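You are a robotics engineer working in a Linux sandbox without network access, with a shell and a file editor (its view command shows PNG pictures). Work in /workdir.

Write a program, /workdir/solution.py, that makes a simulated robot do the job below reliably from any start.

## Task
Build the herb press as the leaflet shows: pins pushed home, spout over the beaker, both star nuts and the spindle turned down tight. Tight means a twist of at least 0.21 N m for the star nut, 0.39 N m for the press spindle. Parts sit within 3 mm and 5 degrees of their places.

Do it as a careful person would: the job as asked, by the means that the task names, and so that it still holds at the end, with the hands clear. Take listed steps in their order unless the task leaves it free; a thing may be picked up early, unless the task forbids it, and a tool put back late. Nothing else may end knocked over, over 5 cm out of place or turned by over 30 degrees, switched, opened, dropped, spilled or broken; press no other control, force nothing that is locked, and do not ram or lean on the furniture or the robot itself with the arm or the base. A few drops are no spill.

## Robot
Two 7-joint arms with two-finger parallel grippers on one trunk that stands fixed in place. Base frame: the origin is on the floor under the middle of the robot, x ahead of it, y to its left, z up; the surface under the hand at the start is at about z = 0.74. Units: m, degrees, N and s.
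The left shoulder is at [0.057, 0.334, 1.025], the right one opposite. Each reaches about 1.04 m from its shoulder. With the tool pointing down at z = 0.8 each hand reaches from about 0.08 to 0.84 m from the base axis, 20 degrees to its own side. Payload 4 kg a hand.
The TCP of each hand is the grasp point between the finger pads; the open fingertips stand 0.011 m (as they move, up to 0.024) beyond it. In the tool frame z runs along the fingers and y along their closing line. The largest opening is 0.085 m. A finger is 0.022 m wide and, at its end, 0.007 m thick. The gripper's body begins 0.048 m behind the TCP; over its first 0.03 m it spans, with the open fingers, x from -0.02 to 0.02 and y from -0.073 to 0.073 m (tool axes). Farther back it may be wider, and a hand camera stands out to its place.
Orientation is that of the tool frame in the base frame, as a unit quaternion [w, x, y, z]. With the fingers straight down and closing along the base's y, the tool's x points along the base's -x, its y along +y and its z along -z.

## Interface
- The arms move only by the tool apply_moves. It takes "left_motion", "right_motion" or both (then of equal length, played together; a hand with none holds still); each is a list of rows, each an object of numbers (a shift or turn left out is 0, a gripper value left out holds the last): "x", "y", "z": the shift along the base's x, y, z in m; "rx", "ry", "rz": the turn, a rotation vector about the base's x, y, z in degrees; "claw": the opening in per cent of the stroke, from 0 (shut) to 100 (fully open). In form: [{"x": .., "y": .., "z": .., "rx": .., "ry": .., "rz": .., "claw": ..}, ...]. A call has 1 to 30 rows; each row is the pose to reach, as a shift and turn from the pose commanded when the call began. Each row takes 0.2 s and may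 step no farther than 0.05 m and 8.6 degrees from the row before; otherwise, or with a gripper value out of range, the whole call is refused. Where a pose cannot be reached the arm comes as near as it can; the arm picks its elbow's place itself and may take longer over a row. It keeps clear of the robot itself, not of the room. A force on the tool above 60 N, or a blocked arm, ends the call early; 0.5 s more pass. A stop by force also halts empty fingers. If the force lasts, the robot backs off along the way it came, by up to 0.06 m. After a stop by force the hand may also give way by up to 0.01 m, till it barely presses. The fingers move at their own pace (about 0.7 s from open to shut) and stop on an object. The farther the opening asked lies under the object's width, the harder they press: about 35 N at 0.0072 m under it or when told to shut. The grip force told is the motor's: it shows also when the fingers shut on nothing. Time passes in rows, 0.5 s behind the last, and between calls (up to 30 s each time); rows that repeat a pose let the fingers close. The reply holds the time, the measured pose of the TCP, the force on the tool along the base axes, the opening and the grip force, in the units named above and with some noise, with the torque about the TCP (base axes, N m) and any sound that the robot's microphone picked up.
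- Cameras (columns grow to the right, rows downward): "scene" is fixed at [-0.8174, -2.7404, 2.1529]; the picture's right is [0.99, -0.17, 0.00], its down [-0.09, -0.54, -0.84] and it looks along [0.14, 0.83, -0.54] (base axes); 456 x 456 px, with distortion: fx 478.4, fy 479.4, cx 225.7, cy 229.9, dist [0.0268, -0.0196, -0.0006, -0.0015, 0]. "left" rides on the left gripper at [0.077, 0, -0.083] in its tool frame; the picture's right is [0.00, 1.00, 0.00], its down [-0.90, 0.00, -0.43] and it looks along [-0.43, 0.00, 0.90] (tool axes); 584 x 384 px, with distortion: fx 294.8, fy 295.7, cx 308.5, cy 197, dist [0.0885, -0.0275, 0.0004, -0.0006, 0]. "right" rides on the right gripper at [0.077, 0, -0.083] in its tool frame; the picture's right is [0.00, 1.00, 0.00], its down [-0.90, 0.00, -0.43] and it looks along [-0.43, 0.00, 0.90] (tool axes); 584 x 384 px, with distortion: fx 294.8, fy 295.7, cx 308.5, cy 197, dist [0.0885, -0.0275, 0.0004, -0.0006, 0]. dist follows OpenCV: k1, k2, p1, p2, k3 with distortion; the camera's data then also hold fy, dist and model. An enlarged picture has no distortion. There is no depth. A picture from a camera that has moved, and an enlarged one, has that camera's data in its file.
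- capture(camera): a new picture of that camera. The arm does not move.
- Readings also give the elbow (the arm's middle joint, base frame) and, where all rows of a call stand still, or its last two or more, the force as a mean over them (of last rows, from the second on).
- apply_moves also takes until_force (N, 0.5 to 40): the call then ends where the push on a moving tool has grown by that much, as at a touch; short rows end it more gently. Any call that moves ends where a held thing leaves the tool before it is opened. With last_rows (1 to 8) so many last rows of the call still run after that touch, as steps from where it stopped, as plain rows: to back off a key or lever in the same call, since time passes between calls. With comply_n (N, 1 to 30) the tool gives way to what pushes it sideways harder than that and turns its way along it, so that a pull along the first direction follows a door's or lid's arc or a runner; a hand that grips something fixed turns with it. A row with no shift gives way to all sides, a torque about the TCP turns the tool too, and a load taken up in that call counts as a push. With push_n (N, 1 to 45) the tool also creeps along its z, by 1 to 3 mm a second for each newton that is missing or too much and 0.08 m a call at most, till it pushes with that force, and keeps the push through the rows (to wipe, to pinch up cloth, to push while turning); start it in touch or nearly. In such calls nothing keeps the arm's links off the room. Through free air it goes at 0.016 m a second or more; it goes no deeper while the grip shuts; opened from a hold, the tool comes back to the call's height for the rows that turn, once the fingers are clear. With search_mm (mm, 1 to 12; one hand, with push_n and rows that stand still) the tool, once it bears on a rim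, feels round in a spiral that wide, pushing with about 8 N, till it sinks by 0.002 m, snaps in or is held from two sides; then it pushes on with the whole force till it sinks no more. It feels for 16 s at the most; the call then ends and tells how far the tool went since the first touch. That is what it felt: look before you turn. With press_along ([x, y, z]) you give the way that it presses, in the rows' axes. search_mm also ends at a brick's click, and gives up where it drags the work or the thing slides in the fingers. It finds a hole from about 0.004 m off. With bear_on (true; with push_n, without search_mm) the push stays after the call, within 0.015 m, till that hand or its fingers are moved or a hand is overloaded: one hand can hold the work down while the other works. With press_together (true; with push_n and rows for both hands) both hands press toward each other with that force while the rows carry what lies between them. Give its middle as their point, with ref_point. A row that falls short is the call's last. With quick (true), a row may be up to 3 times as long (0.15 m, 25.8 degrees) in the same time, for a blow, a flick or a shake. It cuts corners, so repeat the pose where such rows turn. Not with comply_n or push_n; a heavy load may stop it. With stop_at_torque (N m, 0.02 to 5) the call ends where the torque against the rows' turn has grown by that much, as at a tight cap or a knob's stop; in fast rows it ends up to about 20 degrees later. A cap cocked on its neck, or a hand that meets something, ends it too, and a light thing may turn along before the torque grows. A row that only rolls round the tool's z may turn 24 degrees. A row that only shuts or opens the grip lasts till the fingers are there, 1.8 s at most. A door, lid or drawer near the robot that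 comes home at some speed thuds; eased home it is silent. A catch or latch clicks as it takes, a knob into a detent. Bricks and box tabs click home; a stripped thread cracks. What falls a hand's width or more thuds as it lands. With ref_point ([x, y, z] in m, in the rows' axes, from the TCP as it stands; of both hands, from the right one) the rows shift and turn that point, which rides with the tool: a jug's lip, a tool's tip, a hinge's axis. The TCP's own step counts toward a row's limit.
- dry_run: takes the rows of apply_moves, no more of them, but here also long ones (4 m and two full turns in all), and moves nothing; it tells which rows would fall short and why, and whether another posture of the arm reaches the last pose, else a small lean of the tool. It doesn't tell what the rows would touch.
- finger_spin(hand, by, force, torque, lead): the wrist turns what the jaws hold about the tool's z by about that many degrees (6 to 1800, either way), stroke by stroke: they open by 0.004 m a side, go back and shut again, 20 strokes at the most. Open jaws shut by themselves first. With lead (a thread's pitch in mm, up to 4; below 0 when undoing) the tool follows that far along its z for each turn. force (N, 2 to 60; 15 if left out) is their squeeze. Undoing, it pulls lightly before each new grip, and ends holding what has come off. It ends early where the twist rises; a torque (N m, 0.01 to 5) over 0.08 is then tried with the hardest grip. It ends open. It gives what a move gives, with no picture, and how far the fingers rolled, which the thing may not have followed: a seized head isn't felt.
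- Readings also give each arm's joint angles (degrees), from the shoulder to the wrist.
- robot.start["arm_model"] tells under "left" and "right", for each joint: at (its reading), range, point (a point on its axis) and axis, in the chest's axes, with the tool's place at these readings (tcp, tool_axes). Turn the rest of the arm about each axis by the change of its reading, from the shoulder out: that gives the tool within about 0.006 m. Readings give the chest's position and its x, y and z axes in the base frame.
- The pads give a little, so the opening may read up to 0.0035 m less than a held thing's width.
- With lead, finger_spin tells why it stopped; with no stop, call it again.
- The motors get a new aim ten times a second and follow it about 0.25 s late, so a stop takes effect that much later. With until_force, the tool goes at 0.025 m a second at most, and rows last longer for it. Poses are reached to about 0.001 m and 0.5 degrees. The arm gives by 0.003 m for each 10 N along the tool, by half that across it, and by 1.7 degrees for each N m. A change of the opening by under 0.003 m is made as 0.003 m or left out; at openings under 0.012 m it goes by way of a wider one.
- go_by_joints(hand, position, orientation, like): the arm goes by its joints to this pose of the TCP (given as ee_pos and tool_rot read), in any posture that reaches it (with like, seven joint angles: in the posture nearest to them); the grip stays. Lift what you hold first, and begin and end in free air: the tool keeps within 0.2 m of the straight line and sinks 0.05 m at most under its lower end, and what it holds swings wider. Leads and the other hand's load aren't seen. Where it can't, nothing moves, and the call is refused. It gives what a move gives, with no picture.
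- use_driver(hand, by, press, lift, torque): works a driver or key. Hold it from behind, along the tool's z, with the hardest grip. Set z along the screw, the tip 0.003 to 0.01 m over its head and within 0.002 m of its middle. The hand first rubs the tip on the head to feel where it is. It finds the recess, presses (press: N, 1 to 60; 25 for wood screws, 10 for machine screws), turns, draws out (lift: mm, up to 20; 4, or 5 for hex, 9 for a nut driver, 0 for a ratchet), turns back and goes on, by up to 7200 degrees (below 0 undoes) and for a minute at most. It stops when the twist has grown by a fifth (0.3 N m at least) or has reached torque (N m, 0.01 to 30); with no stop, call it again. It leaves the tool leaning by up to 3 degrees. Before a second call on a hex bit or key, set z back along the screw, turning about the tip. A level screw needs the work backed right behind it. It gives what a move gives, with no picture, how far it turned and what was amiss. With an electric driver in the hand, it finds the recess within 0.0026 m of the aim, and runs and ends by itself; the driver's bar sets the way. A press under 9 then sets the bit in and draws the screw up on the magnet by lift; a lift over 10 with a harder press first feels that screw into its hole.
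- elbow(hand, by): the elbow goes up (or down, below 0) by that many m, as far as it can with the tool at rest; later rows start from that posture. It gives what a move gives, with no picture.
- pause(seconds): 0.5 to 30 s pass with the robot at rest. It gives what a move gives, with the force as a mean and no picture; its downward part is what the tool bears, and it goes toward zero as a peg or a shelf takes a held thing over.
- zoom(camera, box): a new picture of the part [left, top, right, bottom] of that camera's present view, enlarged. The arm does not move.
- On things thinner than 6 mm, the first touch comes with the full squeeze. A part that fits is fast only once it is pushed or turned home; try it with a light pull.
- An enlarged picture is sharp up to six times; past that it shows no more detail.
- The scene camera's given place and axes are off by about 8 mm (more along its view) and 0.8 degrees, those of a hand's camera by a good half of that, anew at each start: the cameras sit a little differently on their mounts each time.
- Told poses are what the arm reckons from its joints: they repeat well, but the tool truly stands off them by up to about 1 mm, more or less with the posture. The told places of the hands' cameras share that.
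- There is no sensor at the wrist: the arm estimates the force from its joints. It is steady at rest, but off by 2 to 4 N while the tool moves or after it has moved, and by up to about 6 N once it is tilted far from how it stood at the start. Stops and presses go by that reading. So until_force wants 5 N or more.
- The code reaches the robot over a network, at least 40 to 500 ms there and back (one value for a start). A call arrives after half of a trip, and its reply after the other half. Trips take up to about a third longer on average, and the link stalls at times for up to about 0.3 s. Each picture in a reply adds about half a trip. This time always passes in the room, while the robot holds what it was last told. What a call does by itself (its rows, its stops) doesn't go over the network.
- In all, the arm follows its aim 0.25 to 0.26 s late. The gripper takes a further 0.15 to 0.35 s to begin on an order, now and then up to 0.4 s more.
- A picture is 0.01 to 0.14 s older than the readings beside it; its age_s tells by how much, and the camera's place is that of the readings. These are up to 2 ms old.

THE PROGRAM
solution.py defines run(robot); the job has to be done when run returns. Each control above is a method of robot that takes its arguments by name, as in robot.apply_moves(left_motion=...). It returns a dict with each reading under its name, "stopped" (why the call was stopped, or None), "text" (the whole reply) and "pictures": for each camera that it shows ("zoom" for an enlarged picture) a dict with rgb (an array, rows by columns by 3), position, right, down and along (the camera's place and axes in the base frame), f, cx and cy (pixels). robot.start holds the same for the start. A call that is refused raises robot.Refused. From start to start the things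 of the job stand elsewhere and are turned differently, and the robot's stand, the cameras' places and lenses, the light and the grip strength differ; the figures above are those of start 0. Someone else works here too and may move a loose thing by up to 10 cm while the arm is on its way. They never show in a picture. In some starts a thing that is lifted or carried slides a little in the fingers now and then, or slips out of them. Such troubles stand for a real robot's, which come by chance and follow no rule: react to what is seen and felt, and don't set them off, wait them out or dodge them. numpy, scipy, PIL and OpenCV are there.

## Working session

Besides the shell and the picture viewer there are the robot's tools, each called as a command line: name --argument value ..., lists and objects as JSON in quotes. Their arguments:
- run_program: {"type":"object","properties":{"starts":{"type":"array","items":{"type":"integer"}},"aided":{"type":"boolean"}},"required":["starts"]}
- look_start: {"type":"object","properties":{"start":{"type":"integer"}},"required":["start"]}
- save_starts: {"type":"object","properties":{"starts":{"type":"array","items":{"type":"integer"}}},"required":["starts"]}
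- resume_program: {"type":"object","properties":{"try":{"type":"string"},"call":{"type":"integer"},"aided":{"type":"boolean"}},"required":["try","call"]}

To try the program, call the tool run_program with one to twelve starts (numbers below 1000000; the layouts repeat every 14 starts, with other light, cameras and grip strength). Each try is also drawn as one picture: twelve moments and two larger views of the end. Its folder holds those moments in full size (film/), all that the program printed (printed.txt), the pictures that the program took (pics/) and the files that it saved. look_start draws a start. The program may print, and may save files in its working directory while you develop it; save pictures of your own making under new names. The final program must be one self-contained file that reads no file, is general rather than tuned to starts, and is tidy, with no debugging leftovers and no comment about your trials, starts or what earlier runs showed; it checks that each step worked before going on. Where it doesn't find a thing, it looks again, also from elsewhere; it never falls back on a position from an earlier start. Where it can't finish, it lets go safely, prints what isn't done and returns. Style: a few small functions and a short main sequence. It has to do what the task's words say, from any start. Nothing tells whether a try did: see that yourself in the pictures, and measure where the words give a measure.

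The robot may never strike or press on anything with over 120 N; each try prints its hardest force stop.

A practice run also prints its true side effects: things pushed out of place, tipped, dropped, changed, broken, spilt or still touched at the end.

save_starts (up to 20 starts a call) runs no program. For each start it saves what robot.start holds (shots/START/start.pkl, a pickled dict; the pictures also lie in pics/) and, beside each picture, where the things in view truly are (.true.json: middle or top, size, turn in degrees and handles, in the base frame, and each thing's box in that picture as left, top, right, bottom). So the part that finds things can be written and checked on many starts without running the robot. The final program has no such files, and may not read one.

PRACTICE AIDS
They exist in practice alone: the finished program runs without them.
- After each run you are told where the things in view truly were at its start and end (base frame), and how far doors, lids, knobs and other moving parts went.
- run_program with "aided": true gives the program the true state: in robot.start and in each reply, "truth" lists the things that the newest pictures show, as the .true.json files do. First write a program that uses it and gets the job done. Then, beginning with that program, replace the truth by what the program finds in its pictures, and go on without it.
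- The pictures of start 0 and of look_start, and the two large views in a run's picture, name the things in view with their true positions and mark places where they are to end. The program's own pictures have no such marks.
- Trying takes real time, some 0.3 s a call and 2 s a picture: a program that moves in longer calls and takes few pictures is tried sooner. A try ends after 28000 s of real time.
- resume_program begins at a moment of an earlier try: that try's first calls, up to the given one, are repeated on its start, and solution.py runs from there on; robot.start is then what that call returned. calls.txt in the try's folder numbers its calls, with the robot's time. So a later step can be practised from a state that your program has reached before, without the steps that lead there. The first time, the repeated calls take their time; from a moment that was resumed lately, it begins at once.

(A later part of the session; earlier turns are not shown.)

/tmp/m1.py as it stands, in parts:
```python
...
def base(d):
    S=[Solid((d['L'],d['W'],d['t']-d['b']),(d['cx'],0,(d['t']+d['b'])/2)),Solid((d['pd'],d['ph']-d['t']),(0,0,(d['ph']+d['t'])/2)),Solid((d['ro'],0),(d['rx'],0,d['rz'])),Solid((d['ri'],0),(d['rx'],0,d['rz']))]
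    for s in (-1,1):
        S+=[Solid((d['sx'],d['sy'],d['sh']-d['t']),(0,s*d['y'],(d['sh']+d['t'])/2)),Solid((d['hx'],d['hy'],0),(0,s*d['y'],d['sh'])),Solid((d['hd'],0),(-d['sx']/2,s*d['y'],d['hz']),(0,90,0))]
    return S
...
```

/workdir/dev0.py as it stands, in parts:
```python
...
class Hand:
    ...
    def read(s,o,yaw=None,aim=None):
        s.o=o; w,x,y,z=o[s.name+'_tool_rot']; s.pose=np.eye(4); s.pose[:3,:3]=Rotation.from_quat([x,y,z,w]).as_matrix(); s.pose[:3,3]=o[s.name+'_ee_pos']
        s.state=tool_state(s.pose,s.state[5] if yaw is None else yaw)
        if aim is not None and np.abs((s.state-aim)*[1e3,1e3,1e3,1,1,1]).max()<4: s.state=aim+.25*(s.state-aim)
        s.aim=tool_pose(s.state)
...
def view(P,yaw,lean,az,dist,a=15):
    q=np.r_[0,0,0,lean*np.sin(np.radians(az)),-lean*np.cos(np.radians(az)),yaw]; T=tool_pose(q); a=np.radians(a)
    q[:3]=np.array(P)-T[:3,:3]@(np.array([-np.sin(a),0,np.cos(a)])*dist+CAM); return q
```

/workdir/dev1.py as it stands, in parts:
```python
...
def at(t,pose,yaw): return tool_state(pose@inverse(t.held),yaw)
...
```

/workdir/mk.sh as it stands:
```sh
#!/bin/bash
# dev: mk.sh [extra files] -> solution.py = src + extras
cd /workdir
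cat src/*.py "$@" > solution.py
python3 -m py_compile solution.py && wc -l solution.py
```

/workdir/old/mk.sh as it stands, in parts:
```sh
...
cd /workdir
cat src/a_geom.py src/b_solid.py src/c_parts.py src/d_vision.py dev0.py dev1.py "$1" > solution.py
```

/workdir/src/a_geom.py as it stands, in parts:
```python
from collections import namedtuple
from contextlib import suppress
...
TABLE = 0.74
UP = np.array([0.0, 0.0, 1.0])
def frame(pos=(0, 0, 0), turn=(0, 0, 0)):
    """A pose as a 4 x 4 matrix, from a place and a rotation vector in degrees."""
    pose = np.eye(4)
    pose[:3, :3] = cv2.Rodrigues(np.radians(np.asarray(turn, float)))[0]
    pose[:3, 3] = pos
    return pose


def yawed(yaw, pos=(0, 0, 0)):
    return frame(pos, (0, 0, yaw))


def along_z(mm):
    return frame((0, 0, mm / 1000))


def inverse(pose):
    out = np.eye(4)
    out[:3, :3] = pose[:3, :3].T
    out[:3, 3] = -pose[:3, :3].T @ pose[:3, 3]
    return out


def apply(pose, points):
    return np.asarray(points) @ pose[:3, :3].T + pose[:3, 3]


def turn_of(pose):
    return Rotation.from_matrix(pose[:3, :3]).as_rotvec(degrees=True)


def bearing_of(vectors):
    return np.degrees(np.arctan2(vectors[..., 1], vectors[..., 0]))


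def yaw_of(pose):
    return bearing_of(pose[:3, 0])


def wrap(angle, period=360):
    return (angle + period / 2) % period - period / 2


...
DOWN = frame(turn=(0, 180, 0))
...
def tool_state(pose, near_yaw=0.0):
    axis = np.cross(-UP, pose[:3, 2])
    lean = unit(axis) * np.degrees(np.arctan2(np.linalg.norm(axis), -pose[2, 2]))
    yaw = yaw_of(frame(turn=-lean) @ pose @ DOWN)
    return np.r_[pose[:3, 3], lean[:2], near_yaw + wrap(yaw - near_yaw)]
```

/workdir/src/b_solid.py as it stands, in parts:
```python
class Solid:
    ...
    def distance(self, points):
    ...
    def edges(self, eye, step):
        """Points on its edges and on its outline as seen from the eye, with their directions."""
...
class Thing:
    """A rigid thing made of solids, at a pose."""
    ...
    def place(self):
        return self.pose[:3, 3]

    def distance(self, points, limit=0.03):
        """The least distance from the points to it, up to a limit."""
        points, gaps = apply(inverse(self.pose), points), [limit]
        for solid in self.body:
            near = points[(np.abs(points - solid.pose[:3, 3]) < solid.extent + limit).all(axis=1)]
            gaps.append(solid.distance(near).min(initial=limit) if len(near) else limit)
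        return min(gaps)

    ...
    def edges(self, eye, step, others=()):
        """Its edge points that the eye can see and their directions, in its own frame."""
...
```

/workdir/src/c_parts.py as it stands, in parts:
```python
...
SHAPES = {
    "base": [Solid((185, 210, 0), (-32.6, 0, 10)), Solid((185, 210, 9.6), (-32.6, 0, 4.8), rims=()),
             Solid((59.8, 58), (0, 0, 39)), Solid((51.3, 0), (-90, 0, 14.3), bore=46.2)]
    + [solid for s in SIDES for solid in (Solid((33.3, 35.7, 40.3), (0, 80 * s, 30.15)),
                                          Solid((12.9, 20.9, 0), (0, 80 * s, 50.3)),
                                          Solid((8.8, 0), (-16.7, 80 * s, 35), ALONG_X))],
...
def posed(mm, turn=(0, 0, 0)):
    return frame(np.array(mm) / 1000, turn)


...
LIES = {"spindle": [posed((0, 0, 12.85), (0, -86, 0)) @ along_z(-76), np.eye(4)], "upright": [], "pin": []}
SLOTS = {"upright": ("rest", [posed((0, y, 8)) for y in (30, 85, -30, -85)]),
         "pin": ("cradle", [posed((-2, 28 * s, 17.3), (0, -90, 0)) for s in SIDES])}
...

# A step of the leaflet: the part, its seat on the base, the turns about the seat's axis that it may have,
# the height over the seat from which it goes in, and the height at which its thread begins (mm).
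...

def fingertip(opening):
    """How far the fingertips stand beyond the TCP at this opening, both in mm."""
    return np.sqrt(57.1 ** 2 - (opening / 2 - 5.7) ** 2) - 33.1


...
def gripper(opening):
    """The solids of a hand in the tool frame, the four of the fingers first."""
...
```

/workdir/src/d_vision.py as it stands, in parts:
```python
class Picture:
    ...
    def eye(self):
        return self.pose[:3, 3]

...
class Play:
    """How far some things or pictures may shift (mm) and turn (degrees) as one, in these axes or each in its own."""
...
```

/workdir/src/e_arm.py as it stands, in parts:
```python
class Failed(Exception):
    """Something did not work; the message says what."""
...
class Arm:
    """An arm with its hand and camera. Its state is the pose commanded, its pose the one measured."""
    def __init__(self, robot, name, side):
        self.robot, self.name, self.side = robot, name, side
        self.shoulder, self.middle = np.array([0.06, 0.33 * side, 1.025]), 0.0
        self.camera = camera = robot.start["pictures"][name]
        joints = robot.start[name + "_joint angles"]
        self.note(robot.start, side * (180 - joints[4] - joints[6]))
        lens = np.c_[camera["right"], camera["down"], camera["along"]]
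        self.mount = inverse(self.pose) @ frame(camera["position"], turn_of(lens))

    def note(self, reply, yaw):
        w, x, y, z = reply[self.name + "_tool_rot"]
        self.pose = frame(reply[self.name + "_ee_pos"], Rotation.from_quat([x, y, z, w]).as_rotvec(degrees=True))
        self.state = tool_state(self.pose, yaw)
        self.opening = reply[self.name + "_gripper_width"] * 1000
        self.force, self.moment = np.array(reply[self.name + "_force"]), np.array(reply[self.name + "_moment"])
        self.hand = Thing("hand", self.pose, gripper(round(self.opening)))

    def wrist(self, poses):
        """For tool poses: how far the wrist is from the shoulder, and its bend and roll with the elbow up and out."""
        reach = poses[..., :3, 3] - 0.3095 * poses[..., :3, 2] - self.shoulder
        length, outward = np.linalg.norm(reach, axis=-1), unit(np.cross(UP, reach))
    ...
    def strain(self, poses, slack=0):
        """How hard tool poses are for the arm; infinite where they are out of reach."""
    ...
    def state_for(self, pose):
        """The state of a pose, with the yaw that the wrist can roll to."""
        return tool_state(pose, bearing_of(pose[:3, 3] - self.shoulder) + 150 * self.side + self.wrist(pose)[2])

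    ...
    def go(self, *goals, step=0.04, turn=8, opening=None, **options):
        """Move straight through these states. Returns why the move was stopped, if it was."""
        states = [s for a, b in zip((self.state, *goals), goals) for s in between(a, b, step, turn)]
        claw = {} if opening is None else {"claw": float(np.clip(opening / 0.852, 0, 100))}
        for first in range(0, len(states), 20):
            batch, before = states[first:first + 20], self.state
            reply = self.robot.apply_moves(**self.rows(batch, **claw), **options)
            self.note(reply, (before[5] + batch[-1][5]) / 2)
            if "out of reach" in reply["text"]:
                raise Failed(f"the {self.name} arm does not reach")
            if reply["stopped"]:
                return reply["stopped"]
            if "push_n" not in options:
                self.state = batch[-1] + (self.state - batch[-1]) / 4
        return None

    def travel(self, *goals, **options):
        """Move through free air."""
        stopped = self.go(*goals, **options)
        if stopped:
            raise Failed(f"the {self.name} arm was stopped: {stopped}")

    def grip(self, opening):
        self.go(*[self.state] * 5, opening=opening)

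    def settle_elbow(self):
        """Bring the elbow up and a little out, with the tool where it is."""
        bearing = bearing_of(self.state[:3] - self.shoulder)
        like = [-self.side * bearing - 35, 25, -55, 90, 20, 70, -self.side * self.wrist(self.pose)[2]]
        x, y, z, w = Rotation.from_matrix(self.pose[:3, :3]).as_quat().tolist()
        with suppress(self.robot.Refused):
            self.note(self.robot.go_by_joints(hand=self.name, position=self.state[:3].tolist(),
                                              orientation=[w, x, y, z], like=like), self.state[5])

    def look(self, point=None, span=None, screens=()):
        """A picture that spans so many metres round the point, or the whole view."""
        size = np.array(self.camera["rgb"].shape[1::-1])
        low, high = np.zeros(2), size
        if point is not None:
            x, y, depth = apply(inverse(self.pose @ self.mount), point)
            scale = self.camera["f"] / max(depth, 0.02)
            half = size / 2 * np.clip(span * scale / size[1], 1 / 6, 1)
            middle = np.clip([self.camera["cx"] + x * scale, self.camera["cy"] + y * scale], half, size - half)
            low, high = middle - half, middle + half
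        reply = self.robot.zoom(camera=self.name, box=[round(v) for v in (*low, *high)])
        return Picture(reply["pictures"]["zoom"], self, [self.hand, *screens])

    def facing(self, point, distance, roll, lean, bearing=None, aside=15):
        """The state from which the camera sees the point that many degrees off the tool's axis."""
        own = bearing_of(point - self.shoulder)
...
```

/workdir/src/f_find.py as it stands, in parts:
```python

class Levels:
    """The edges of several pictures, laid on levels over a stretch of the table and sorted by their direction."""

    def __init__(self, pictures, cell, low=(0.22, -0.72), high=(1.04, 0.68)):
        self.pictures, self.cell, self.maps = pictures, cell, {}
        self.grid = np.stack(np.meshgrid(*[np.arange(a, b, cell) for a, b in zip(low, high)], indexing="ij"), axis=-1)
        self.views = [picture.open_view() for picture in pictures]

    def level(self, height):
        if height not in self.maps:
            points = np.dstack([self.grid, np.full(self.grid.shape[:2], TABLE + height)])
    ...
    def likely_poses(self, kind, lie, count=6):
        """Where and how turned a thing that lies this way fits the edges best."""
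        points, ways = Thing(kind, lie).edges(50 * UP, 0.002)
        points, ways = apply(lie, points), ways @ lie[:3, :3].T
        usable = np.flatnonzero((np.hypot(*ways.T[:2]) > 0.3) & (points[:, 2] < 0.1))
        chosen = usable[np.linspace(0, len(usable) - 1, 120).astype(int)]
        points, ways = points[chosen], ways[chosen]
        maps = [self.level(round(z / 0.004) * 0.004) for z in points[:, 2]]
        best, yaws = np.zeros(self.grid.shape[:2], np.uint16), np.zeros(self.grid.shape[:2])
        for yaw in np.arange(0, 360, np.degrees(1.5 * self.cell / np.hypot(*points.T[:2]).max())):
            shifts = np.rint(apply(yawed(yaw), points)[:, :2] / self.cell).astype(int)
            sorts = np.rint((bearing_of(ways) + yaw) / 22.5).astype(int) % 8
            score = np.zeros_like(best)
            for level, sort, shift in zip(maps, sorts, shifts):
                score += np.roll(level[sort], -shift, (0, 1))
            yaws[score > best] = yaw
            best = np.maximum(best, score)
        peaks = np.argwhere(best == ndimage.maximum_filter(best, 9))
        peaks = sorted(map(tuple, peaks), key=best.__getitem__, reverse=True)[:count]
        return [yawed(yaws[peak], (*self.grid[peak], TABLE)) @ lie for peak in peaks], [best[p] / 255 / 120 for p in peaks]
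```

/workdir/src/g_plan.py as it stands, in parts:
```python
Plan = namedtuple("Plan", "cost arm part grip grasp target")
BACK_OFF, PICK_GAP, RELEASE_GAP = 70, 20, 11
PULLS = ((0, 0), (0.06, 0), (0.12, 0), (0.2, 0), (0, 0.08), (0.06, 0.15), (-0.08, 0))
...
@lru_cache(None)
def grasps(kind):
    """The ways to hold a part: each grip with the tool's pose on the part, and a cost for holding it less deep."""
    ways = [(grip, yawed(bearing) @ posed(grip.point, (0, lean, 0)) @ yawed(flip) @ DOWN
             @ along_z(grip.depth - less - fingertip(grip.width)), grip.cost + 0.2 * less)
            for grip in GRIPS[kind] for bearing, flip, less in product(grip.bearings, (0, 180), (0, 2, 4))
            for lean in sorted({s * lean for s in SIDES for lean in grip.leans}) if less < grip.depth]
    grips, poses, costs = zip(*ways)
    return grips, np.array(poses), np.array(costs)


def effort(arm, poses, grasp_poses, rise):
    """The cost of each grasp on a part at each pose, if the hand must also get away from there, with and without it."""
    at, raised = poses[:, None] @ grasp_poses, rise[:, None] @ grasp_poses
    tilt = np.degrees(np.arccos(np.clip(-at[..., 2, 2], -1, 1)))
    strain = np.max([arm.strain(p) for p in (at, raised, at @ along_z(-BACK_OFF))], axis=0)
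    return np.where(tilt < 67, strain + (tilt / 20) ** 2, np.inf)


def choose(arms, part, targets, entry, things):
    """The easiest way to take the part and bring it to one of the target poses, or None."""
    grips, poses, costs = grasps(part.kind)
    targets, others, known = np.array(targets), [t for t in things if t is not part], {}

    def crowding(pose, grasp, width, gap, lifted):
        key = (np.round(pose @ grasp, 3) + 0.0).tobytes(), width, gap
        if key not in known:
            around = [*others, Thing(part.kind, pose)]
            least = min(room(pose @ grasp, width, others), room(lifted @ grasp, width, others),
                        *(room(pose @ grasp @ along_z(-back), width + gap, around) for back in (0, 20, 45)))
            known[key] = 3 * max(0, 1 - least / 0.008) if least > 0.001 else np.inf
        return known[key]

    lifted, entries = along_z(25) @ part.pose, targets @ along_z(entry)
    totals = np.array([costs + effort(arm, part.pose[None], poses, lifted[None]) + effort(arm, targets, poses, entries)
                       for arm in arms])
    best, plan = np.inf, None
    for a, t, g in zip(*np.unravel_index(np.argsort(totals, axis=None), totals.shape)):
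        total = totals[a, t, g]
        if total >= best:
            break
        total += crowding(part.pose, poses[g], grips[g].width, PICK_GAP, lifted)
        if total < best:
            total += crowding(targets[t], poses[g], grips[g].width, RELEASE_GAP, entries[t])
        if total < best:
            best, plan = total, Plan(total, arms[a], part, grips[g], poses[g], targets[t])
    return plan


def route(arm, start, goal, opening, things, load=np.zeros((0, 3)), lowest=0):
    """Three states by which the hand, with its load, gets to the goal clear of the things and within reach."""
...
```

```bash
cd /workdir && cp -r src old/src_ctx4 && python3 - <<'E'
p='src/a_geom.py'; s=open(p).read()
s=s.replace("from collections import namedtuple","from collections import Counter, namedtuple")
s=s.replace('''def wrap(angle''','''def tilt_of(pose):
    return np.degrees(np.arccos(np.clip(pose[..., 2, 2], -1, 1)))


def wrap(angle''')
open(p,'w').write(s)

p='src/c_parts.py'; s=open(p).read()
a=s.index("# A step of the leaflet"); b=s.index("def fingertip")
s=s[:a]+'''# A step of the leaflet: the part, its seat on the base, the turns about the seat's axis that it may have, the height
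# over the seat from which it goes in (mm), the earlier steps whose parts carry it, and the length of its thread (mm).
Step = namedtuple("Step", "kind seat spins entry hosts thread", defaults=[(), 0])
ANY = tuple(range(0, 360, 15))
STEPS = [Step("upright", posed((0, 80, 10)), (0, 180), 46), Step("upright", posed((0, -80, 10)), (0, 180), 46),
         Step("pin", posed((-16.65, 80, 35), (0, -90, 0)), ANY, 45),
         Step("pin", posed((-16.65, -80, 35), (0, -90, 0)), ANY, 45),
         Step("beaker", posed((-90, 0, 10)), ANY, 11), Step("pan", along_z(60), (0,), 16),
         Step("basket", along_z(72), ANY, 14, [5]), Step("plate", along_z(126), ANY, 22, [6]),
         Step("crossbar", along_z(164), (0, 180), 32, [0, 1]),
         Step("nut", posed((0, 80, 187)), ANY, 9, [0], 7), Step("nut", posed((0, -80, 187)), ANY, 9, [1], 7),
         Step("spindle", along_z(170.5), ANY, 16, [8], 12.5)]
NEEDED = Counter(["base", "leaflet", "rest", "cradle"] + [step.kind for step in STEPS])

# How a threaded part is turned: the thread's pitch, the height at which the fingers meet the part and how far they go
# beyond, their opening on the way back and on the stroke, and their lift between strokes (mm); the tool's yaw on the
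# part, the period of that, the stroke and its idle first part (degrees); the twist to stop at and to end with (N m).
Drive = namedtuple("Drive", "pitch height depth opening squeeze lift phase period stroke slack stop twist")
DRIVES = {"nut": Drive(1.25, 14, 6, 42, 0, 0, 30, 60, 120, 0, 0.4, 0.45),
          "spindle": Drive(2, 76, 13, 50, 50, 38, 60, 180, 207, 27, 0.5, 0.75)}


'''+s[b:]
open(p,'w').write(s)

p='src/e_arm.py'; s=open(p).read()
s=s.replace('''        self.note(robot.start, side * (180 - joints[4] - joints[6]))
''','''        self.load = self.grasp = None
        self.note(robot.start)
        self.state = tool_state(self.pose, side * (180 - joints[4] - joints[6]))
''')
s=s.replace("def note(self, reply, yaw):","def note(self, reply):").replace('''        self.state = tool_state(self.pose, yaw)
        self.opening''','''        self.opening''')
s=s.replace('''gripper(round(self.opening)))

''','''gripper(round(self.opening)))
        if self.load:
            self.load.pose = self.pose @ inverse(self.grasp)

''')
s=s.replace('''            batch, before = states[first:first + 20], self.state
''','''            batch = states[first:first + 20]
''').replace('''            self.note(reply, (before[5] + batch[-1][5]) / 2)
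''','''            self.note(reply)
            self.state = tool_state(self.pose, (self.state[5] + batch[-1][5]) / 2)
''')
s=s.replace('''    def grip(self, opening):
        self.go(*[self.state] * 5, opening=opening)
''','''    def feel(self, pose, step=0.002, force=7):
        """Move slowly to a pose near by. Returns whether something was touched on the way."""
        return bool(self.go(tool_state(pose, self.state[5]), step=step, turn=4, until_force=force))

    def press(self, way, force, **options):
        self.go(*[self.state] * 8, push_n=force, press_along=way.tolist(), **options)

    def grip(self, opening):
        self.go(*[self.state] * 4, opening=opening)
''')
s=s.replace('''orientation=[w, x, y, z], like=like), self.state[5])
''','''orientation=[w, x, y, z], like=like))
            self.state = tool_state(self.pose, self.state[5])
''')
s=s.replace('''        size = np.array(self.camera["rgb"].shape[1::-1])
''','''        self.note(self.robot.pause(seconds=0.5))
        size = np.array(self.camera["rgb"].shape[1::-1])
''')
open(p,'w').write(s)

p='src/f_find.py'; s=open(p).read()
s=s.replace('''        return [yawed(yaws[peak], (*self.grid[peak], TABLE)) @ lie for peak in peaks], [best[p] / 255 / 120 for p in peaks]''','''        return [(best[peak], yawed(yaws[peak], (*self.grid[peak], TABLE)) @ lie) for peak in peaks]''')
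s=s.replace('"""Where and how turned a thing that lies this way fits the edges best."""','"""The poses at which a thing that lies this way fits the edges best, each after its score."""')
s+='''

class Scene:
    """The things on the table. Those that make up the press have their seats on the base."""

    def __init__(self):
        self.base = Thing("base", np.eye(4))
        self.things, self.seats, self.built = [self.base], {self.base: np.eye(4)}, []

    def of_kind(self, kind):
        return [thing for thing in self.things if thing.kind == kind]

    def without(self, *things):
        return [thing for thing in self.things if thing not in things]

    def candidates(self, kind, levels):
        """Poses at which such a thing may be, the likeliest first."""
        holder, slots = SLOTS.get(kind, (None, ()))
        yield from (thing.pose @ slot for thing in self.of_kind(holder) for slot in slots)
        scored = [each for lie in LIES.get(kind, [np.eye(4)]) for each in levels.likely_poses(kind, lie)]
        yield from (pose for _, pose in sorted(scored, key=lambda each: each[0], reverse=True))

    def locate(self, thing, pictures, reach=0.003):
        """Slide a loose thing onto its edges. Returns whether it is seen there."""
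        play = Play([thing], (3, 3, 0, 0, 0, 4), frame(thing.place))
        return fit([thing], pictures, [play], self.without(thing), reach)[0] > SEEN

    def overlaps(self, thing):
        holder = SLOTS.get(thing.kind, [None])[0]
        return any(other.distance(thing.skin()) < -0.002 for other in self.things if other.kind != holder)

    def search(self, pictures):
        """Keep the loose things that are still in their places, and find the others."""
        coarse, fine = Levels(pictures, 0.005), Levels(pictures, 0.002)
        self.things = [thing for thing in self.things if thing in self.seats or self.locate(thing, pictures)]
        for kind in SHAPES:
            poses, large = self.candidates(kind, coarse if kind == "leaflet" else fine), kind == "leaflet"
            while len(self.of_kind(kind)) < NEEDED[kind] and (pose := next(poses, None)) is not None:
                thing = Thing(kind, pose)
                if self.locate(thing, pictures, 0.008 if large else 0.003) and not self.overlaps(thing):
                    self.things.append(thing)

    def fit_press(self, pictures, plays, loose=(), reach=0.003):
        """Fit the press, and any loose things with it. Returns for each the share of its outline that is seen."""
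        for thing, seat in self.seats.items():
            thing.pose = self.base.pose @ seat
        things = [*self.seats, *loose]
        plays = [Play([thing], (0.5, 0.5, 0.3, 0.5, 0.5, 0.5)) for thing in self.built] + plays
        plays.append(Play(self.seats, (5, 5, 0, 0, 0, 2), self.base.pose))
        return dict(zip(things, fit(things, pictures, plays, self.without(*things), reach)))

    def seat(self, step):
        """The seat for a step, over the parts that carry it as they now stand."""
        seat = step.seat.copy()
        hosts = [inverse(self.base.pose) @ self.built[index].pose for index in step.hosts]
        tops = [apply(host, (0, 0, seat[2, 3] - host[2, 3]))[:2] for host in hosts]
        if tops:
            seat[:2, 3] = np.mean(tops, axis=0)
        if len(tops) == 2:
            seat = seat @ yawed(bearing_of(tops[0] - tops[1]) - 90)
        return self.base.pose @ seat
'''
s=s.replace('''

class Levels:''','''

SEEN = 0.45


class Levels:''',1)
open(p,'w').write(s)

p='src/g_plan.py'; s=open(p).read()
s=s.replace('''BACK_OFF, PICK_GAP, RELEASE_GAP = 70, 20, 11''','''BACK_OFF, HOVER, PICK_GAP, RELEASE_GAP = 70, 12, 20, 11''')
s=s.replace('''def grasps(kind):''','''def grasps(kind, skews):''')
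s=s.replace('''posed(grip.point, (0, lean, 0)) @ yawed(flip) @ DOWN
             @ along_z''','''posed(grip.point, (skew, lean, 0)) @ yawed(flip) @ DOWN
             @ along_z''').replace("grip.cost + 0.2 * less)","grip.cost + 0.2 * less + abs(skew))")
s=s.replace("for bearing, flip, less in product(grip.bearings, (0, 180), (0, 2, 4))","for bearing, flip, less, skew in product(grip.bearings, (0, 180), (0, 2, 4), skews)")
s=s.replace('''    tilt = np.degrees(np.arccos(np.clip(-at[..., 2, 2], -1, 1)))
''','''    tilt = 180 - tilt_of(at)
''')
s=s.replace("def choose(arms, part, targets, entry, things):","def choose(arms, part, targets, entry, things, skews=(0,)):").replace("grasps(part.kind)","grasps(part.kind, skews)")
s+='''

def free_spots(part, things):
    """Poses on the table at which the part, lying as it does, has room all round."""
    lie, others = frame(part.place * [-1, -1, 0]) @ part.pose, [thing for thing in things if thing is not part]
    poses = [yawed(yaw, (x, y, 0)) @ lie
             for x, y, yaw in product(np.arange(0.4, 0.75, 0.05), np.arange(-0.5, 0.51, 0.05), range(0, 360, 30))]
    skin = Thing(part.kind, np.eye(4)).skin(0.012)
    return np.array([pose for pose in poses if all(other.distance(apply(pose, skin)) > 0.025 for other in others)])


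def choose_detour(arms, part, targets, entry, things):
    """A plan that lays the part down where it can be taken better, or None."""
    _, poses, costs = grasps(part.kind, (0,))
    spots, targets, others = free_spots(part, things), np.array(targets), [t for t in things if t is not part]
    totals = np.min([(effort(arm, spots, poses, along_z(25) @ spots) + costs
                      + effort(arm, targets, poses, targets @ along_z(entry)).min(axis=0)).min(axis=1) for arm in arms], axis=0)
    for spot in spots[np.argsort(totals)[:np.isfinite(totals).sum()]]:
        plan = choose(arms, part, [spot], 0, things, (0, 12, -12))
        if plan and choose(arms, Thing(part.kind, spot), targets, entry, others):
            return plan
    return None
'''
open(p,'w').write(s)
E
cat > src/h_job.py <<'E'


class Job:
    """The two arms at work: one takes and fits a part while the other watches the press from the side."""

    def __init__(self, robot):
        self.arms, self.scene = [Arm(robot, "left", 1), Arm(robot, "right", -1)], Scene()

    def other(self, arm):
        return self.arms[arm is self.arms[0]]

    def bring(self, arm, goal, opening=None):
        """Take the hand, with what it holds, to a state by a free way."""
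        things = [*self.scene.without(arm.load), self.other(arm).hand]
        load = apply(inverse(arm.pose), arm.load.skin()) if arm.load else np.zeros((0, 3))
        way = route(arm, arm.state, goal, round(max(arm.opening, opening or 0)), things, load, 0 if arm.load else 0.92)
        if way is None:
            raise Failed(f"there is no free way for the {arm.name} hand")
        arm.travel(way[0], step=0.012)
        arm.travel(way[1], step=0.03, opening=opening)
        arm.travel(way[2], step=0.012)

    def park(self, arm):
        """Bring the hand to the side of the press, out of the other's way and with the press in view."""
        point = self.scene.base.place + 0.11 * UP
        goal = arm.facing(point, 0.47, 290 - arm.side * bearing_of(point - arm.shoulder), 25, -70 * arm.side, 35)
        if np.abs(goal - arm.state)[:3].max() > 0.015:
            self.bring(arm, goal, 85)
            arm.settle_elbow()

    def survey(self, shift=0.0):
        """Go over the table with both cameras and find the base. Returns the pictures."""
        pictures = []
        for arm in self.arms:
            arm.travel(np.r_[arm.state[:2], 1.1, arm.state[3:]], [0.45, 0.42 * arm.side, 1.1, 0, 0, 180 * arm.side], opening=85)
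            arm.settle_elbow()
        for arm in self.arms:
            for x, y in ((0.47, 0.1), (0.68, 0.1), (0.68, 0.42), (0.47, 0.4)):
                arm.travel([x - shift, arm.side * (y + shift), 1.1, 0, -25, 180 * arm.side])
                pictures.append(arm.look(screens=[self.other(arm).hand]))
        self.scene.base.pose = next(self.scene.candidates("base", Levels(pictures, 0.005)))
        self.scene.fit_press(pictures, [], reach=0.01)
        for arm in self.arms:
            arm.middle = self.scene.base.place[1]
        return pictures

    def calibrate(self, pictures):
        """Learn how the cameras sit on the hands, from views of the base with the hands turned this way and that."""
        point = self.scene.base.place + [-0.03, 0, 0.02]
        for arm in self.arms:
            home, views = arm.state, []
            for roll, lean in ((70, 25), (180, 35), (180, 15), (280, 25)):
                arm.travel(arm.facing(point, 0.36, roll, lean))
                views.append(arm.look(point, 0.28, [self.other(arm).hand]))
            arm.travel(home)
            views += [picture for picture in pictures if picture.arm is arm]
            for reach in (0.012, 0.004, 0.002):
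                share = self.scene.fit_press(views, [Play(views, (5, 5, 5, 0.7, 0.7, 0.7))], reach=reach)[self.scene.base]
            if share < SEEN:
                raise Failed("the base is not seen")
            arm.mount = inverse(views[0].tool) @ views[0].pose

    def begin(self, shift):
        pictures = self.survey(shift)
        self.calibrate(pictures)
        self.scene.search(pictures)

    def confirm(self, arm, part):
        """Look at a loose part and bring its pose up to date."""
        skin = part.skin()
        picture = arm.look(skin.mean(axis=0), min(np.ptp(skin, axis=0).max() + 0.06, 0.2), [self.other(arm).hand])
        if not self.scene.locate(part, [picture], 0.004):
            self.scene.things.remove(part)
            raise Failed(f"the {part.kind} is not where it was")

    def observe(self, arm, part, spread, axes=None):
        """Look at the part and the press with both cameras; the part may be off by the spread."""
        point, watcher = part.place + 0.01 * UP, self.other(arm)
        own, side = arm.look(point, 0.17, [watcher.hand]), watcher.look(point, 0.2, [arm.hand])
        plays = [Play([part], spread, axes), Play([side], (1, 1, 1, 0.15, 0.15, 0.15)),
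                 Play([own, part] if arm.load else [own], (0.6, 0.6, 0.6, 0.12, 0.12, 0.12), arm.pose)]
        shares = self.scene.fit_press([own, side], plays, [part] * (part not in self.scene.seats), 0.004)
        if min(shares[part], max(shares[thing] for thing in self.scene.seats)) < SEEN - 0.1:
            raise Failed(f"the {part.kind} or the press is not where it should be")
        error = own.tool @ arm.mount @ inverse(own.pose)
        for thing in shares:
            thing.pose = error @ thing.pose
        if arm.load:
            arm.grasp = inverse(part.pose) @ arm.pose

    def take(self, plan):
        arm, part, grip = plan.arm, plan.part, plan.grip
        self.park(self.other(arm))
        self.bring(arm, arm.state_for(part.pose @ plan.grasp @ along_z(-BACK_OFF)), grip.width + PICK_GAP)
        for back in (30, 0):
            self.confirm(arm, part)
            if arm.feel(part.pose @ plan.grasp @ along_z(-back), 0.004, 10):
                raise Failed(f"the hand met something on its way to the {part.kind}")
        arm.grip(grip.squeeze)
        if not -3.5 < arm.opening - grip.width < 4.5:
            raise Failed(f"the fingers missed the {part.kind}")
        self.confirm(arm, part)
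        arm.load, arm.grasp = part, inverse(part.pose) @ arm.pose
        arm.travel(arm.state + np.r_[0, 0, 0.045 if part.kind == "upright" else 0.025, 0, 0, 0], step=0.006)

    def let_go(self, arm):
        arm.load = None
        arm.grip(arm.opening + RELEASE_GAP)
        arm.feel(arm.pose @ along_z(-20), 0.005, 12)
        arm.travel(tool_state(arm.pose @ along_z(20 - BACK_OFF), arm.state[5]), step=0.01)

    def lay_down(self, arm, target):
        self.bring(arm, arm.state_for(along_z(25) @ target @ arm.grasp))
        arm.feel(along_z(-4) @ target @ arm.grasp)
        self.let_go(arm)

    def align(self, arm, step, spin):
        """Bring the load in front of its seat, by sight. Returns the seat."""
        for height in (step.entry + HOVER, step.entry, step.entry, step.entry):
            self.observe(arm, arm.load, (3, 0.3, 3, 0.5, 5, 0.5), arm.pose)
            target = self.scene.seat(step) @ spin
            miss = inverse(target) @ arm.load.pose
            if height == step.entry and np.hypot(*miss[:2, 3]) < 0.0008 and tilt_of(miss) < 0.8:
                break
            arm.travel(tool_state(target @ along_z(step.entry) @ arm.grasp, arm.state[5]), step=0.004, turn=3)
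        return target

    def insert(self, arm, step, target):
        """Feel the load into its seat. Returns whether it got there."""
        def height():
            return apply(inverse(target), arm.load.place)[2] * 1000

        arm.feel(target @ along_z(-4) @ arm.grasp)
        if height() > 3:
            arm.press(-target[:3, 2], 8, search_mm=3)
        if step.kind == "pin" and height() < 15:
            arm.press(-target[:3, 2], 15)
        return abs(height()) < 3

    def plan(self, step):
        """The best way to bring a part for this step to its seat; a part that lies badly is laid down anew first."""
        parts = [part for part in self.scene.of_kind(step.kind) if part not in self.scene.seats]
        if not parts:
            raise Failed(f"no loose {step.kind} is seen")
        task = [self.scene.seat(step) @ yawed(spin) for spin in step.spins], step.entry + HOVER, self.scene.things
        plans = [plan for part in parts if (plan := choose(self.arms, part, *task))]
        if not plans and (detour := choose_detour(self.arms, parts[0], *task)):
            self.take(detour)
            self.lay_down(detour.arm, detour.target)
            self.confirm(detour.arm, detour.part)
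            plans = [plan for part in parts if (plan := choose(self.arms, part, *task))]
        if not plans:
            raise Failed(f"no hand can take the {step.kind} as it lies")
        return min(plans, key=lambda plan: plan.cost)

    def mount(self, step):
        """Take the part for a step, put it into its seat and see that it sits there."""
        plan = self.plan(step)
        arm, part, spin = plan.arm, plan.part, inverse(self.scene.seat(step)) @ plan.target
        self.take(plan)
        self.bring(arm, arm.state_for(plan.target @ along_z(step.entry + HOVER) @ arm.grasp))
        for _ in range(4):
            target = self.align(arm, step, spin)
            if self.insert(arm, step, target):
                break
            arm.feel(target @ along_z(step.entry) @ arm.grasp, 0.004, 15)
        else:
            raise Failed(f"the {step.kind} does not go into its seat")
        self.let_go(arm)
        self.observe(arm, part, (2, 2, 2, 2, 2, 5))
        miss = inverse(self.scene.seat(step)) @ part.pose
        if np.linalg.norm(miss[:3, 3]) > 0.0028 or tilt_of(miss) > 4:
            raise Failed(f"the {step.kind} does not sit in its seat")
        self.scene.seats[part] = inverse(self.scene.base.pose) @ part.pose
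        self.scene.built.append(part)
E
cat > src/i_turn.py <<'E'


class Turning:
    """A hand that turns a nut or the spindle down, stroke by stroke, leaning no more than its reach asks."""

    def __init__(self, arm, part, lean):
        self.arm, self.part, self.lean, self.drive = arm, part, lean, DRIVES[part.kind]
        self.heading = bearing_of(part.place - arm.shoulder)
        self.end = self.heading + (150 if self.drive.lift else 180) * arm.side - self.drive.stroke / 2

    def pose(self, yaw, lift=0):
        """The tool's pose at this yaw; where the fingers grip the part, their lean goes round with it."""
        drive, heading = self.drive, self.heading if self.drive.lift else yaw - 180
        return (yawed(heading, self.part.place + (drive.height + lift) / 1000 * UP) @ frame(turn=(0, -self.lean, 0))
                @ yawed(yaw - heading) @ DOWN @ along_z(drive.depth - fingertip(drive.squeeze or 29)))

    def states(self, first, last, step=8, lift=0):
        yaws = np.linspace(first, last, int(abs(last - first) / step) + 2)
        return [tool_state(self.pose(yaw, lift), yaw) for yaw in yaws]

    def cost(self):
        poses = [self.pose(self.end + turn, lift) for turn in range(0, self.drive.stroke, 15) for lift in (0, 40)]
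        return self.arm.strain(np.array(poses)).max() + (self.lean / 12) ** 2

    def start(self):
        latest = self.end + self.drive.stroke + 5
        return latest - (latest - yaw_of(self.part.pose) - self.drive.phase) % self.drive.period

    def wring(self):
        """Turn on in small steps. Returns whether the twist grows as at a tight thread."""
        arm, opening, twists = self.arm, self.arm.opening, [0, 0]
        for _ in range(14):
            yaw = arm.state[5] - 1.2
            arm.travel(*[tool_state(self.pose(yaw), yaw)] * 3)
            twists.append(arm.moment[2])
            if np.mean(twists[-3:]) > self.drive.twist or arm.opening > opening + 1.5:
                return True
        return False

    def stroke(self, floor):
        """One stroke, slow near the floor of the thread. Returns whether the part is tight."""
        arm, part, drive, tight = self.arm, self.part, self.drive, False
        if not drive.lift:
            arm.grip(drive.squeeze)
        while not tight and (yaw := arm.state[5]) > self.end + 2:
            step = 2 if part.place[2] < floor + 0.002 else 7
            states = self.states(yaw, max(yaw - 18 * step, self.end), step)[1:]
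            if arm.go(*states, turn=8.5, stop_at_torque=drive.stop) or arm.moment[2] > drive.stop:
                tight = self.wring()
            turned = max(0, (yaw_of(part.pose) + drive.phase - drive.slack - arm.state[5] + 30) % 360 - 30)
            part.pose = frame(-drive.pitch / 1000 * UP * (yaw - arm.state[5]) / 360) @ part.pose
        part.pose = yawed(arm.state[5] + drive.slack - drive.phase, np.r_[part.place[:2], max(part.place[2], floor)])
        return tight

    def free(self):
        """Take the fingers off the part."""
        yaw = self.arm.state[5] + (self.drive.slack or 3)
        self.arm.travel(*self.states(self.arm.state[5], yaw)[1:])
        self.arm.grip(self.drive.opening)
        self.arm.travel(tool_state(self.pose(yaw, self.drive.lift), yaw), step=0.012)

    def engage(self):
        """Roll back for a new stroke and set the fingers on the part."""
        self.arm.travel(*self.states(self.arm.state[5], self.start(), 7, self.drive.lift)[1:])
        if self.arm.feel(self.pose(self.start()), 0.005, 10):
            raise Failed(f"the fingers do not get round the {self.part.kind}")


def tighten(job, step):
    scene, part = job.scene, job.scene.built[-1]
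    turning = min((Turning(arm, part, lean) for arm in job.arms for lean in (0, 6, 12, 18, 25)), key=Turning.cost)
    arm, drive = turning.arm, turning.drive
    job.park(job.other(arm))
    job.bring(arm, tool_state(turning.pose(turning.start(), 40), turning.start()), drive.opening)
    job.observe(arm, part, (1, 1, 1, 1, 1, 5))
    floor = scene.seat(step)[2, 3] - step.thread / 1000
    for _ in range(int((step.thread / drive.pitch + 3) * 360 / (drive.stroke - drive.slack))):
        turning.engage()
        tight = turning.stroke(floor)
        turning.free()
        scene.seats[part] = inverse(scene.base.pose) @ part.pose
        if tight:
            break
    arm.travel(tool_state(turning.pose(arm.state[5], 40), arm.state[5]), step=0.01)
    job.observe(arm, part, (1, 1, 4, 1, 1, 5))
    scene.seats[part] = inverse(scene.base.pose) @ part.pose
    if not tight or part.place[2] > floor + 0.002:
        raise Failed(f"the {part.kind} is not turned down tight")


def run(robot):
    job = Job(robot)
    job.begin(0)
    for step in STEPS:
        job.mount(step)
        if step.thread:
            tighten(job, step)
    for arm in job.arms:
        job.park(arm)
E
sed -i '/turned = max(0, (yaw_of/d' src/i_turn.py
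cat > dev_log.py <<'E'


# ---- development only: saves every picture and fit, logs calls
import pickle as _pickle, time as _time, traceback as _tb
np.set_printoptions(precision=2, suppress=True, linewidth=200)
_S = dict(n=0, t=0, calls=0, fits=0, truth=None, el=[9, -9])
_KIND={'steel upright':'upright','locking pin':'pin','small beaker':'beaker','juice pan':'pan','perforated basket':'basket','pressure plate':'plate','press crossbar':'crossbar','star nut':'nut','press spindle':'spindle','drilled rest':'rest','herb press base':'base','pin cradle':'cradle','leaflet':'leaflet'}
def _log(*a): print('[c%d t%d p%d]' % (_S['calls'], _S['t'], _S['n'] - 1), *a)
class _Robot:
    def __init__(s, r): s.r = r; s.start = r.start; s.Refused = r.Refused
    def __getattr__(s, n):
        def f(**k):
            _S['calls'] += 1
            try: o = getattr(s.r, n)(**k)
            except s.r.Refused as e: _log('REFUSED', n, str(e)[:150]); raise
            _S['t'] = o.get('time', _S['t']); _S['last'] = o
            if n != 'zoom': _S['joints'] = [o.get(h + '_joint angles') for h in ('left', 'right')]
            opts = {a: b for a, b in k.items() if 'motion' not in a and a != 'press_along'}
            if o.get('stopped'): _log('stop', opts, str(o['stopped'])[:20 if 'as much as was asked' in o['stopped'] else 250])
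            elif 'push_n' in k: _log('push', opts, o['text'].split('\n')[0][:300])
            for key in o:
                if 'sound' in key and o[key]: _log('SOUND', o[key])
            if 'back' in o['text'].split('time:')[0]: _log('TEXT', o['text'].split('time:')[0][:300])
            if 'left_elbow' in o:
                _S['el'] = [min(_S['el'][0], o['left_elbow'][1], -o['right_elbow'][1]), max(_S['el'][1], o['left_elbow'][1], -o['right_elbow'][1])]
                for h in ('left', 'right'):
                    j = o[h + '_joint angles']
                    if h + '_motion' in k and (abs(j[6]) > 173 or abs(j[4]) > 150 or not 5 < j[5] < 115 or j[3] > 143.5): _log('JOINTS', h, j)
            return o
        return f
_look = Arm.look
def _saved_look(self, *a, **k):
    p = _look(self, *a, **k); o = _S['last']
    d = dict(o['pictures']['zoom']); d.update(tool=self.pose, mount=self.mount, hand=self.name, width=self.opening / 1000,
        screens=[(t.pose, round(t.solids[0].pose[1, 3] * 2000 - 7)) for t in p.screens], truth=o.get('truth'))
    p.number = _S['n']; _pickle.dump(d, open(f"p{_S['n']:03d}.pkl", 'wb')); _S['n'] += 1
    return p
Arm.look = _saved_look
_fit = fit
def fit(things, pictures, plays, others=(), reach=0.002):
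    before = [(t.kind, t.pose) for t in things]; pb = [p.pose for p in pictures]
    out = _fit(things, pictures, plays, others, reach); _S['shares'] = dict(zip(things, out))
    if len(pictures) < 3:
        ix = {m: ('t', things.index(m)) if m in things else ('p', pictures.index(m)) for pl in plays for m in pl.axes}
        _pickle.dump(dict(before=before, after=[(t.kind, t.pose) for t in things], others=[(t.kind, t.pose) for t in others], shares=out, reach=reach,
            plays=[(pl.spread, [(ix[m], ax) for m, ax in pl.axes.items()]) for pl in plays],
            pics=[(p.number, b, p.pose) for p, b in zip(pictures, pb)]), open(f"f{pictures[0].number:03d}.pkl", 'wb'))
    return out
def _d(a, b): m = inverse(a) @ b; return np.r_[m[:3, 3] * 1000, turn_of(m)].round(1)
def _wrap(cls, name, after):
    old = getattr(cls, name)
    def new(self, *a, **k):
        pre = [x.pose for x in a if isinstance(x, Thing)]; t0 = _time.process_time()
        try: out = old(self, *a, **k)
        except Failed as e: _log('FAILED in', name, ':', e, {t.kind: round(float(s), 2) for t, s in _S.get('shares', {}).items()} if name in ('observe', 'confirm') else ''); raise
        after(self, out, pre, _time.process_time() - t0, *a); return out
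    setattr(cls, name, new)
_wrap(Job, 'confirm', lambda j, o, pre, dt, arm, part: _log(' confirm %.2f' % _S['shares'][part], _d(pre[0], part.pose), 'w%.1f' % arm.opening))
_wrap(Job, 'observe', lambda j, o, pre, dt, arm, part, *a: _log(' observe %.2f base %.2f' % (_S['shares'][part], _S['shares'][j.scene.base]), _d(pre[0], part.pose), 'base', j.scene.base.place[:2] * 1000, round(yaw_of(j.scene.base.pose), 2)))
_wrap(Job, 'plan', lambda j, o, pre, dt, step: _log('PLAN', step.kind, o.arm.name, 'w', o.grip.width, o.part.place[:2] * 1000, o.arm.state_for(o.part.pose @ o.grasp)[3:].round(), o.arm.state_for(o.target @ o.grasp)[3:].round(), 'cost %.1f cpu %.1f' % (o.cost, dt)))
_wrap(Job, 'insert', lambda j, o, pre, dt, arm, step, target: _log(' insert', o, _d(target, arm.load.pose), 'F', arm.force))
_wrap(Job, 'mount', lambda j, o, pre, dt, step: _log('SEATED', step.kind, _d(j.scene.base.pose @ step.seat, j.scene.built[-1].pose), 'cpu %.0f' % dt))
_wrap(Job, 'calibrate', lambda j, o, pre, dt, *a: _log('mounts', [np.r_[a.mount[:3, 3] * 1000, turn_of(a.mount)] for a in j.arms], _S['shares'].values()))
_wrap(Scene, 'search', lambda s, o, pre, dt, *a: _log('found %.0fs' % dt, ' '.join('%s(%d,%d)' % (t.kind, *(t.place[:2] * 1000)) for t in s.things if t not in s.built)))
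_wrap(Turning, 'wring', lambda t, o, pre, dt: _log(' wring', o, 'yaw %.0f M %.2f w %.1f' % (t.arm.state[5], t.arm.moment[2], t.arm.opening)))
_wrap(Turning, 'stroke', lambda t, o, pre, dt, floor: o and _log('TIGHT', t.part.kind, t.arm.name, 'lean', t.lean, 'over floor %.1f' % ((t.part.place[2] - floor) * 1000)))
_run = run
def run(robot):
    try: _run(_Robot(robot))
    except Exception: _log(_tb.format_exc()[-500:])
    _log('END elbows', _S['el'], 'cpu %.0f' % _time.process_time())
E
./mk.sh dev_log.py
```

```text
1120 solution.py
```

run_program --starts '[0]' --aided true

```text
start 0: the program ran to its end; ended at 717 s after 364 calls; force stops 0; side effects: none; picture: runs/023_start0/film.png
truly, at the start (base frame, m): steel upright middle [0.653, 0.509, 0.838], turned -81.0 degrees; locking pin middle [0.478, -0.28, 0.757], turned -109.0 degrees; steel upright middle [0.662, 0.455, 0.838], turned -81.0 degrees; locking pin middle [0.46, -0.333, 0.757], turned -109.0 degrees; small beaker middle [0.415, -0.012, 0.765], turned 7.0 degrees; juice pan middle [0.591, -0.12, 0.756], turned -95.0 degrees; perforated basket middle [0.611, -0.25, 0.775], turned 106.0 degrees; pressure plate middle [0.438, -0.144, 0.756], turned -110.0 degrees; press crossbar middle [0.374, 0.134, 0.748], turned -102.0 degrees; star nut middle [0.599, 0.266, 0.75], turned -150.0 degrees; star nut middle [0.773, 0.265, 0.75], turned 130.0 degrees; press spindle middle [0.502, 0.419, 0.751], turned -108.0 degrees; drilled rest middle [0.666, 0.425, 0.76], turned -81.0 degrees; herb press base middle [0.565, 0.1, 0.774], turned -90.0 degrees; pin cradle middle [0.464, -0.305, 0.749], turned -109.0 degrees
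truly, at the end (base frame, m): steel upright middle [0.598, 0.02, 0.841], turned -90.0 degrees; locking pin middle [0.587, 0.18, 0.774], turned -90.0 degrees; steel upright middle [0.598, 0.18, 0.841], turned 90.0 degrees; locking pin middle [0.587, 0.02, 0.774], turned -90.0 degrees; small beaker middle [0.508, 0.1, 0.776], turned -62.0 degrees; juice pan middle [0.581, 0.1, 0.816], turned -87.0 degrees; perforated basket middle [0.598, 0.101, 0.846], turned 147.0 degrees; pressure plate middle [0.599, 0.102, 0.882], turned -21.0 degrees; press crossbar middle [0.374, 0.134, 0.748], turned -102.0 degrees; star nut middle [0.599, 0.266, 0.75], turned -150.0 degrees; star nut middle [0.773, 0.265, 0.75], turned 130.0 degrees; press spindle middle [0.502, 0.42, 0.751], turned -108.0 degrees; herb press base middle [0.565, 0.1, 0.774], turned -90.0 degrees; leaflet middle [0.85, 0.012, 0.873], turned -86.0 degrees; drilled rest middle [0.666, 0.425, 0.76], turned -81.0 degrees
0.4 -0.3 -0.7] base [597.63  99.99] 0.08
[c287 t574 p71] SEATED pan [-0.5  0.1  1.2 -0.1 -0.4 -0.7] cpu 6
[c287 t574 p71] PLAN basket right w 75.6 [ 610.55 -251.02] [   1.  -12. -176.] [   8.   -9. -135.] cost 5.7 cpu 2.5
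[c292 t590 p72]  confirm 0.64 [-0.4  0.9  0.   0.   0.   0.1] w85.2
[c295 t595 p73]  confirm 0.68 [-0.  -0.1  0.   0.   0.  -0.4] w85.2
[c299 t602 p74]  confirm 0.71 [-0.2 -0.   0.   0.   0.   1.3] w75.6
[c307 t622 p76]  observe 0.90 base 0.89 [ 0.1 -0.8  1.   0.   0.  -0. ] base [597.67  99.83] 0.09
[c312 t628 p78]  observe 0.93 base 0.92 [ 0.2  0.1  0.4  0.1 -0.1  0. ] base [597.77  99.78] 0.1
[c313 t632 p78] stop {'until_force': 7} stopped in row 9 (ri
[c313 t632 p78]  insert True [ 0.2 -0.  -0.7  0.2 -0.1  0.1] F [-0.1  0.6 -0.7]
[c320 t641 p80]  observe 0.90 base 0.92 [-0.5 -0.   0.4  0.1  0.5  1.9] base [597.6  99.7] 0.15
[c320 t641 p80] SEATED basket [-0.5  0.6 -0.3  0.3  0.4  2. ] cpu 7
[c320 t641 p80] PLAN plate right w 24 [ 436.26 -143.94] [  -5.  -11. -205.] [   8.   -9. -135.] cost 5.6 cpu 2.5
[c325 t655 p81]  confirm 0.91 [  0.6  -0.7   0.    0.    0.  -13.6] w44.4
[c328 t660 p82]  confirm 0.84 [ -0.   -0.2   0.    0.    0.  -10.2] w44.4
[c332 t667 p83]  confirm 0.82 [-0.3 -0.5  0.   0.   0.   1.7] w23.6
[c340 t683 p85]  observe 0.87 base 0.96 [-0.3  0.5  1.  -0.1  1.  -0.1] base [597.89 100.1 ] 0.07
[c345 t689 p87]  observe 0.86 base 0.99 [-0.8 -0.3  1.7 -0.8  0.3  0. ] base [597.68 100.37] 0.29
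[c350 t695 p89]  observe 0.78 base 0.70 [-0.4 -0.4  1.  -0.4  0.2  0. ] base [597.62 102.82] 0.17
[c355 t700 p91]  observe 0.87 base 0.34 [ 0.5  0.6 -1.1  0.5 -0.9 -0. ] base [598.81 103.68] 0.03
[c357 t706 p91] stop {'until_force': 7} stopped in row 13 (r
[c357 t706 p91]  insert True [-0.  -0.2 -0.5 -0.5 -0.6 -2.1] F [-0.7 -0.1 -1.9]
[c364 t716 p93]  observe 0.87 base 0.52 [ 1.1  0.6 -2.6 -0.   0.3  6.6] base [596.84 106.79] 0.95
[c364 t716 p93] FAILED in mount : the plate does not sit in its seat 
[c364 t716 p93] Traceback (most recent call last):
  File "solution.py", line 1118, in run
    try: _run(_Robot(robot))
         ~~~~^^^^^^^^^^^^^^^
  File "solution.py", line 1045, in run
    job.mount(step)
    ~~~~~~~~~^^^^^^
  File "solution.py", line 1103, in new
    try: out = old(self, *a, **k)
               ~~~^^^^^^^^^^^^^^^
  File "solution.py", line 949, in mount
    raise Failed(f"the {step.kind} does not sit in its seat")
<run_path>.Failed: the plate does not sit in its seat

[c364 t716 p93] END elbows [0.068, 0.567] cpu 59
```

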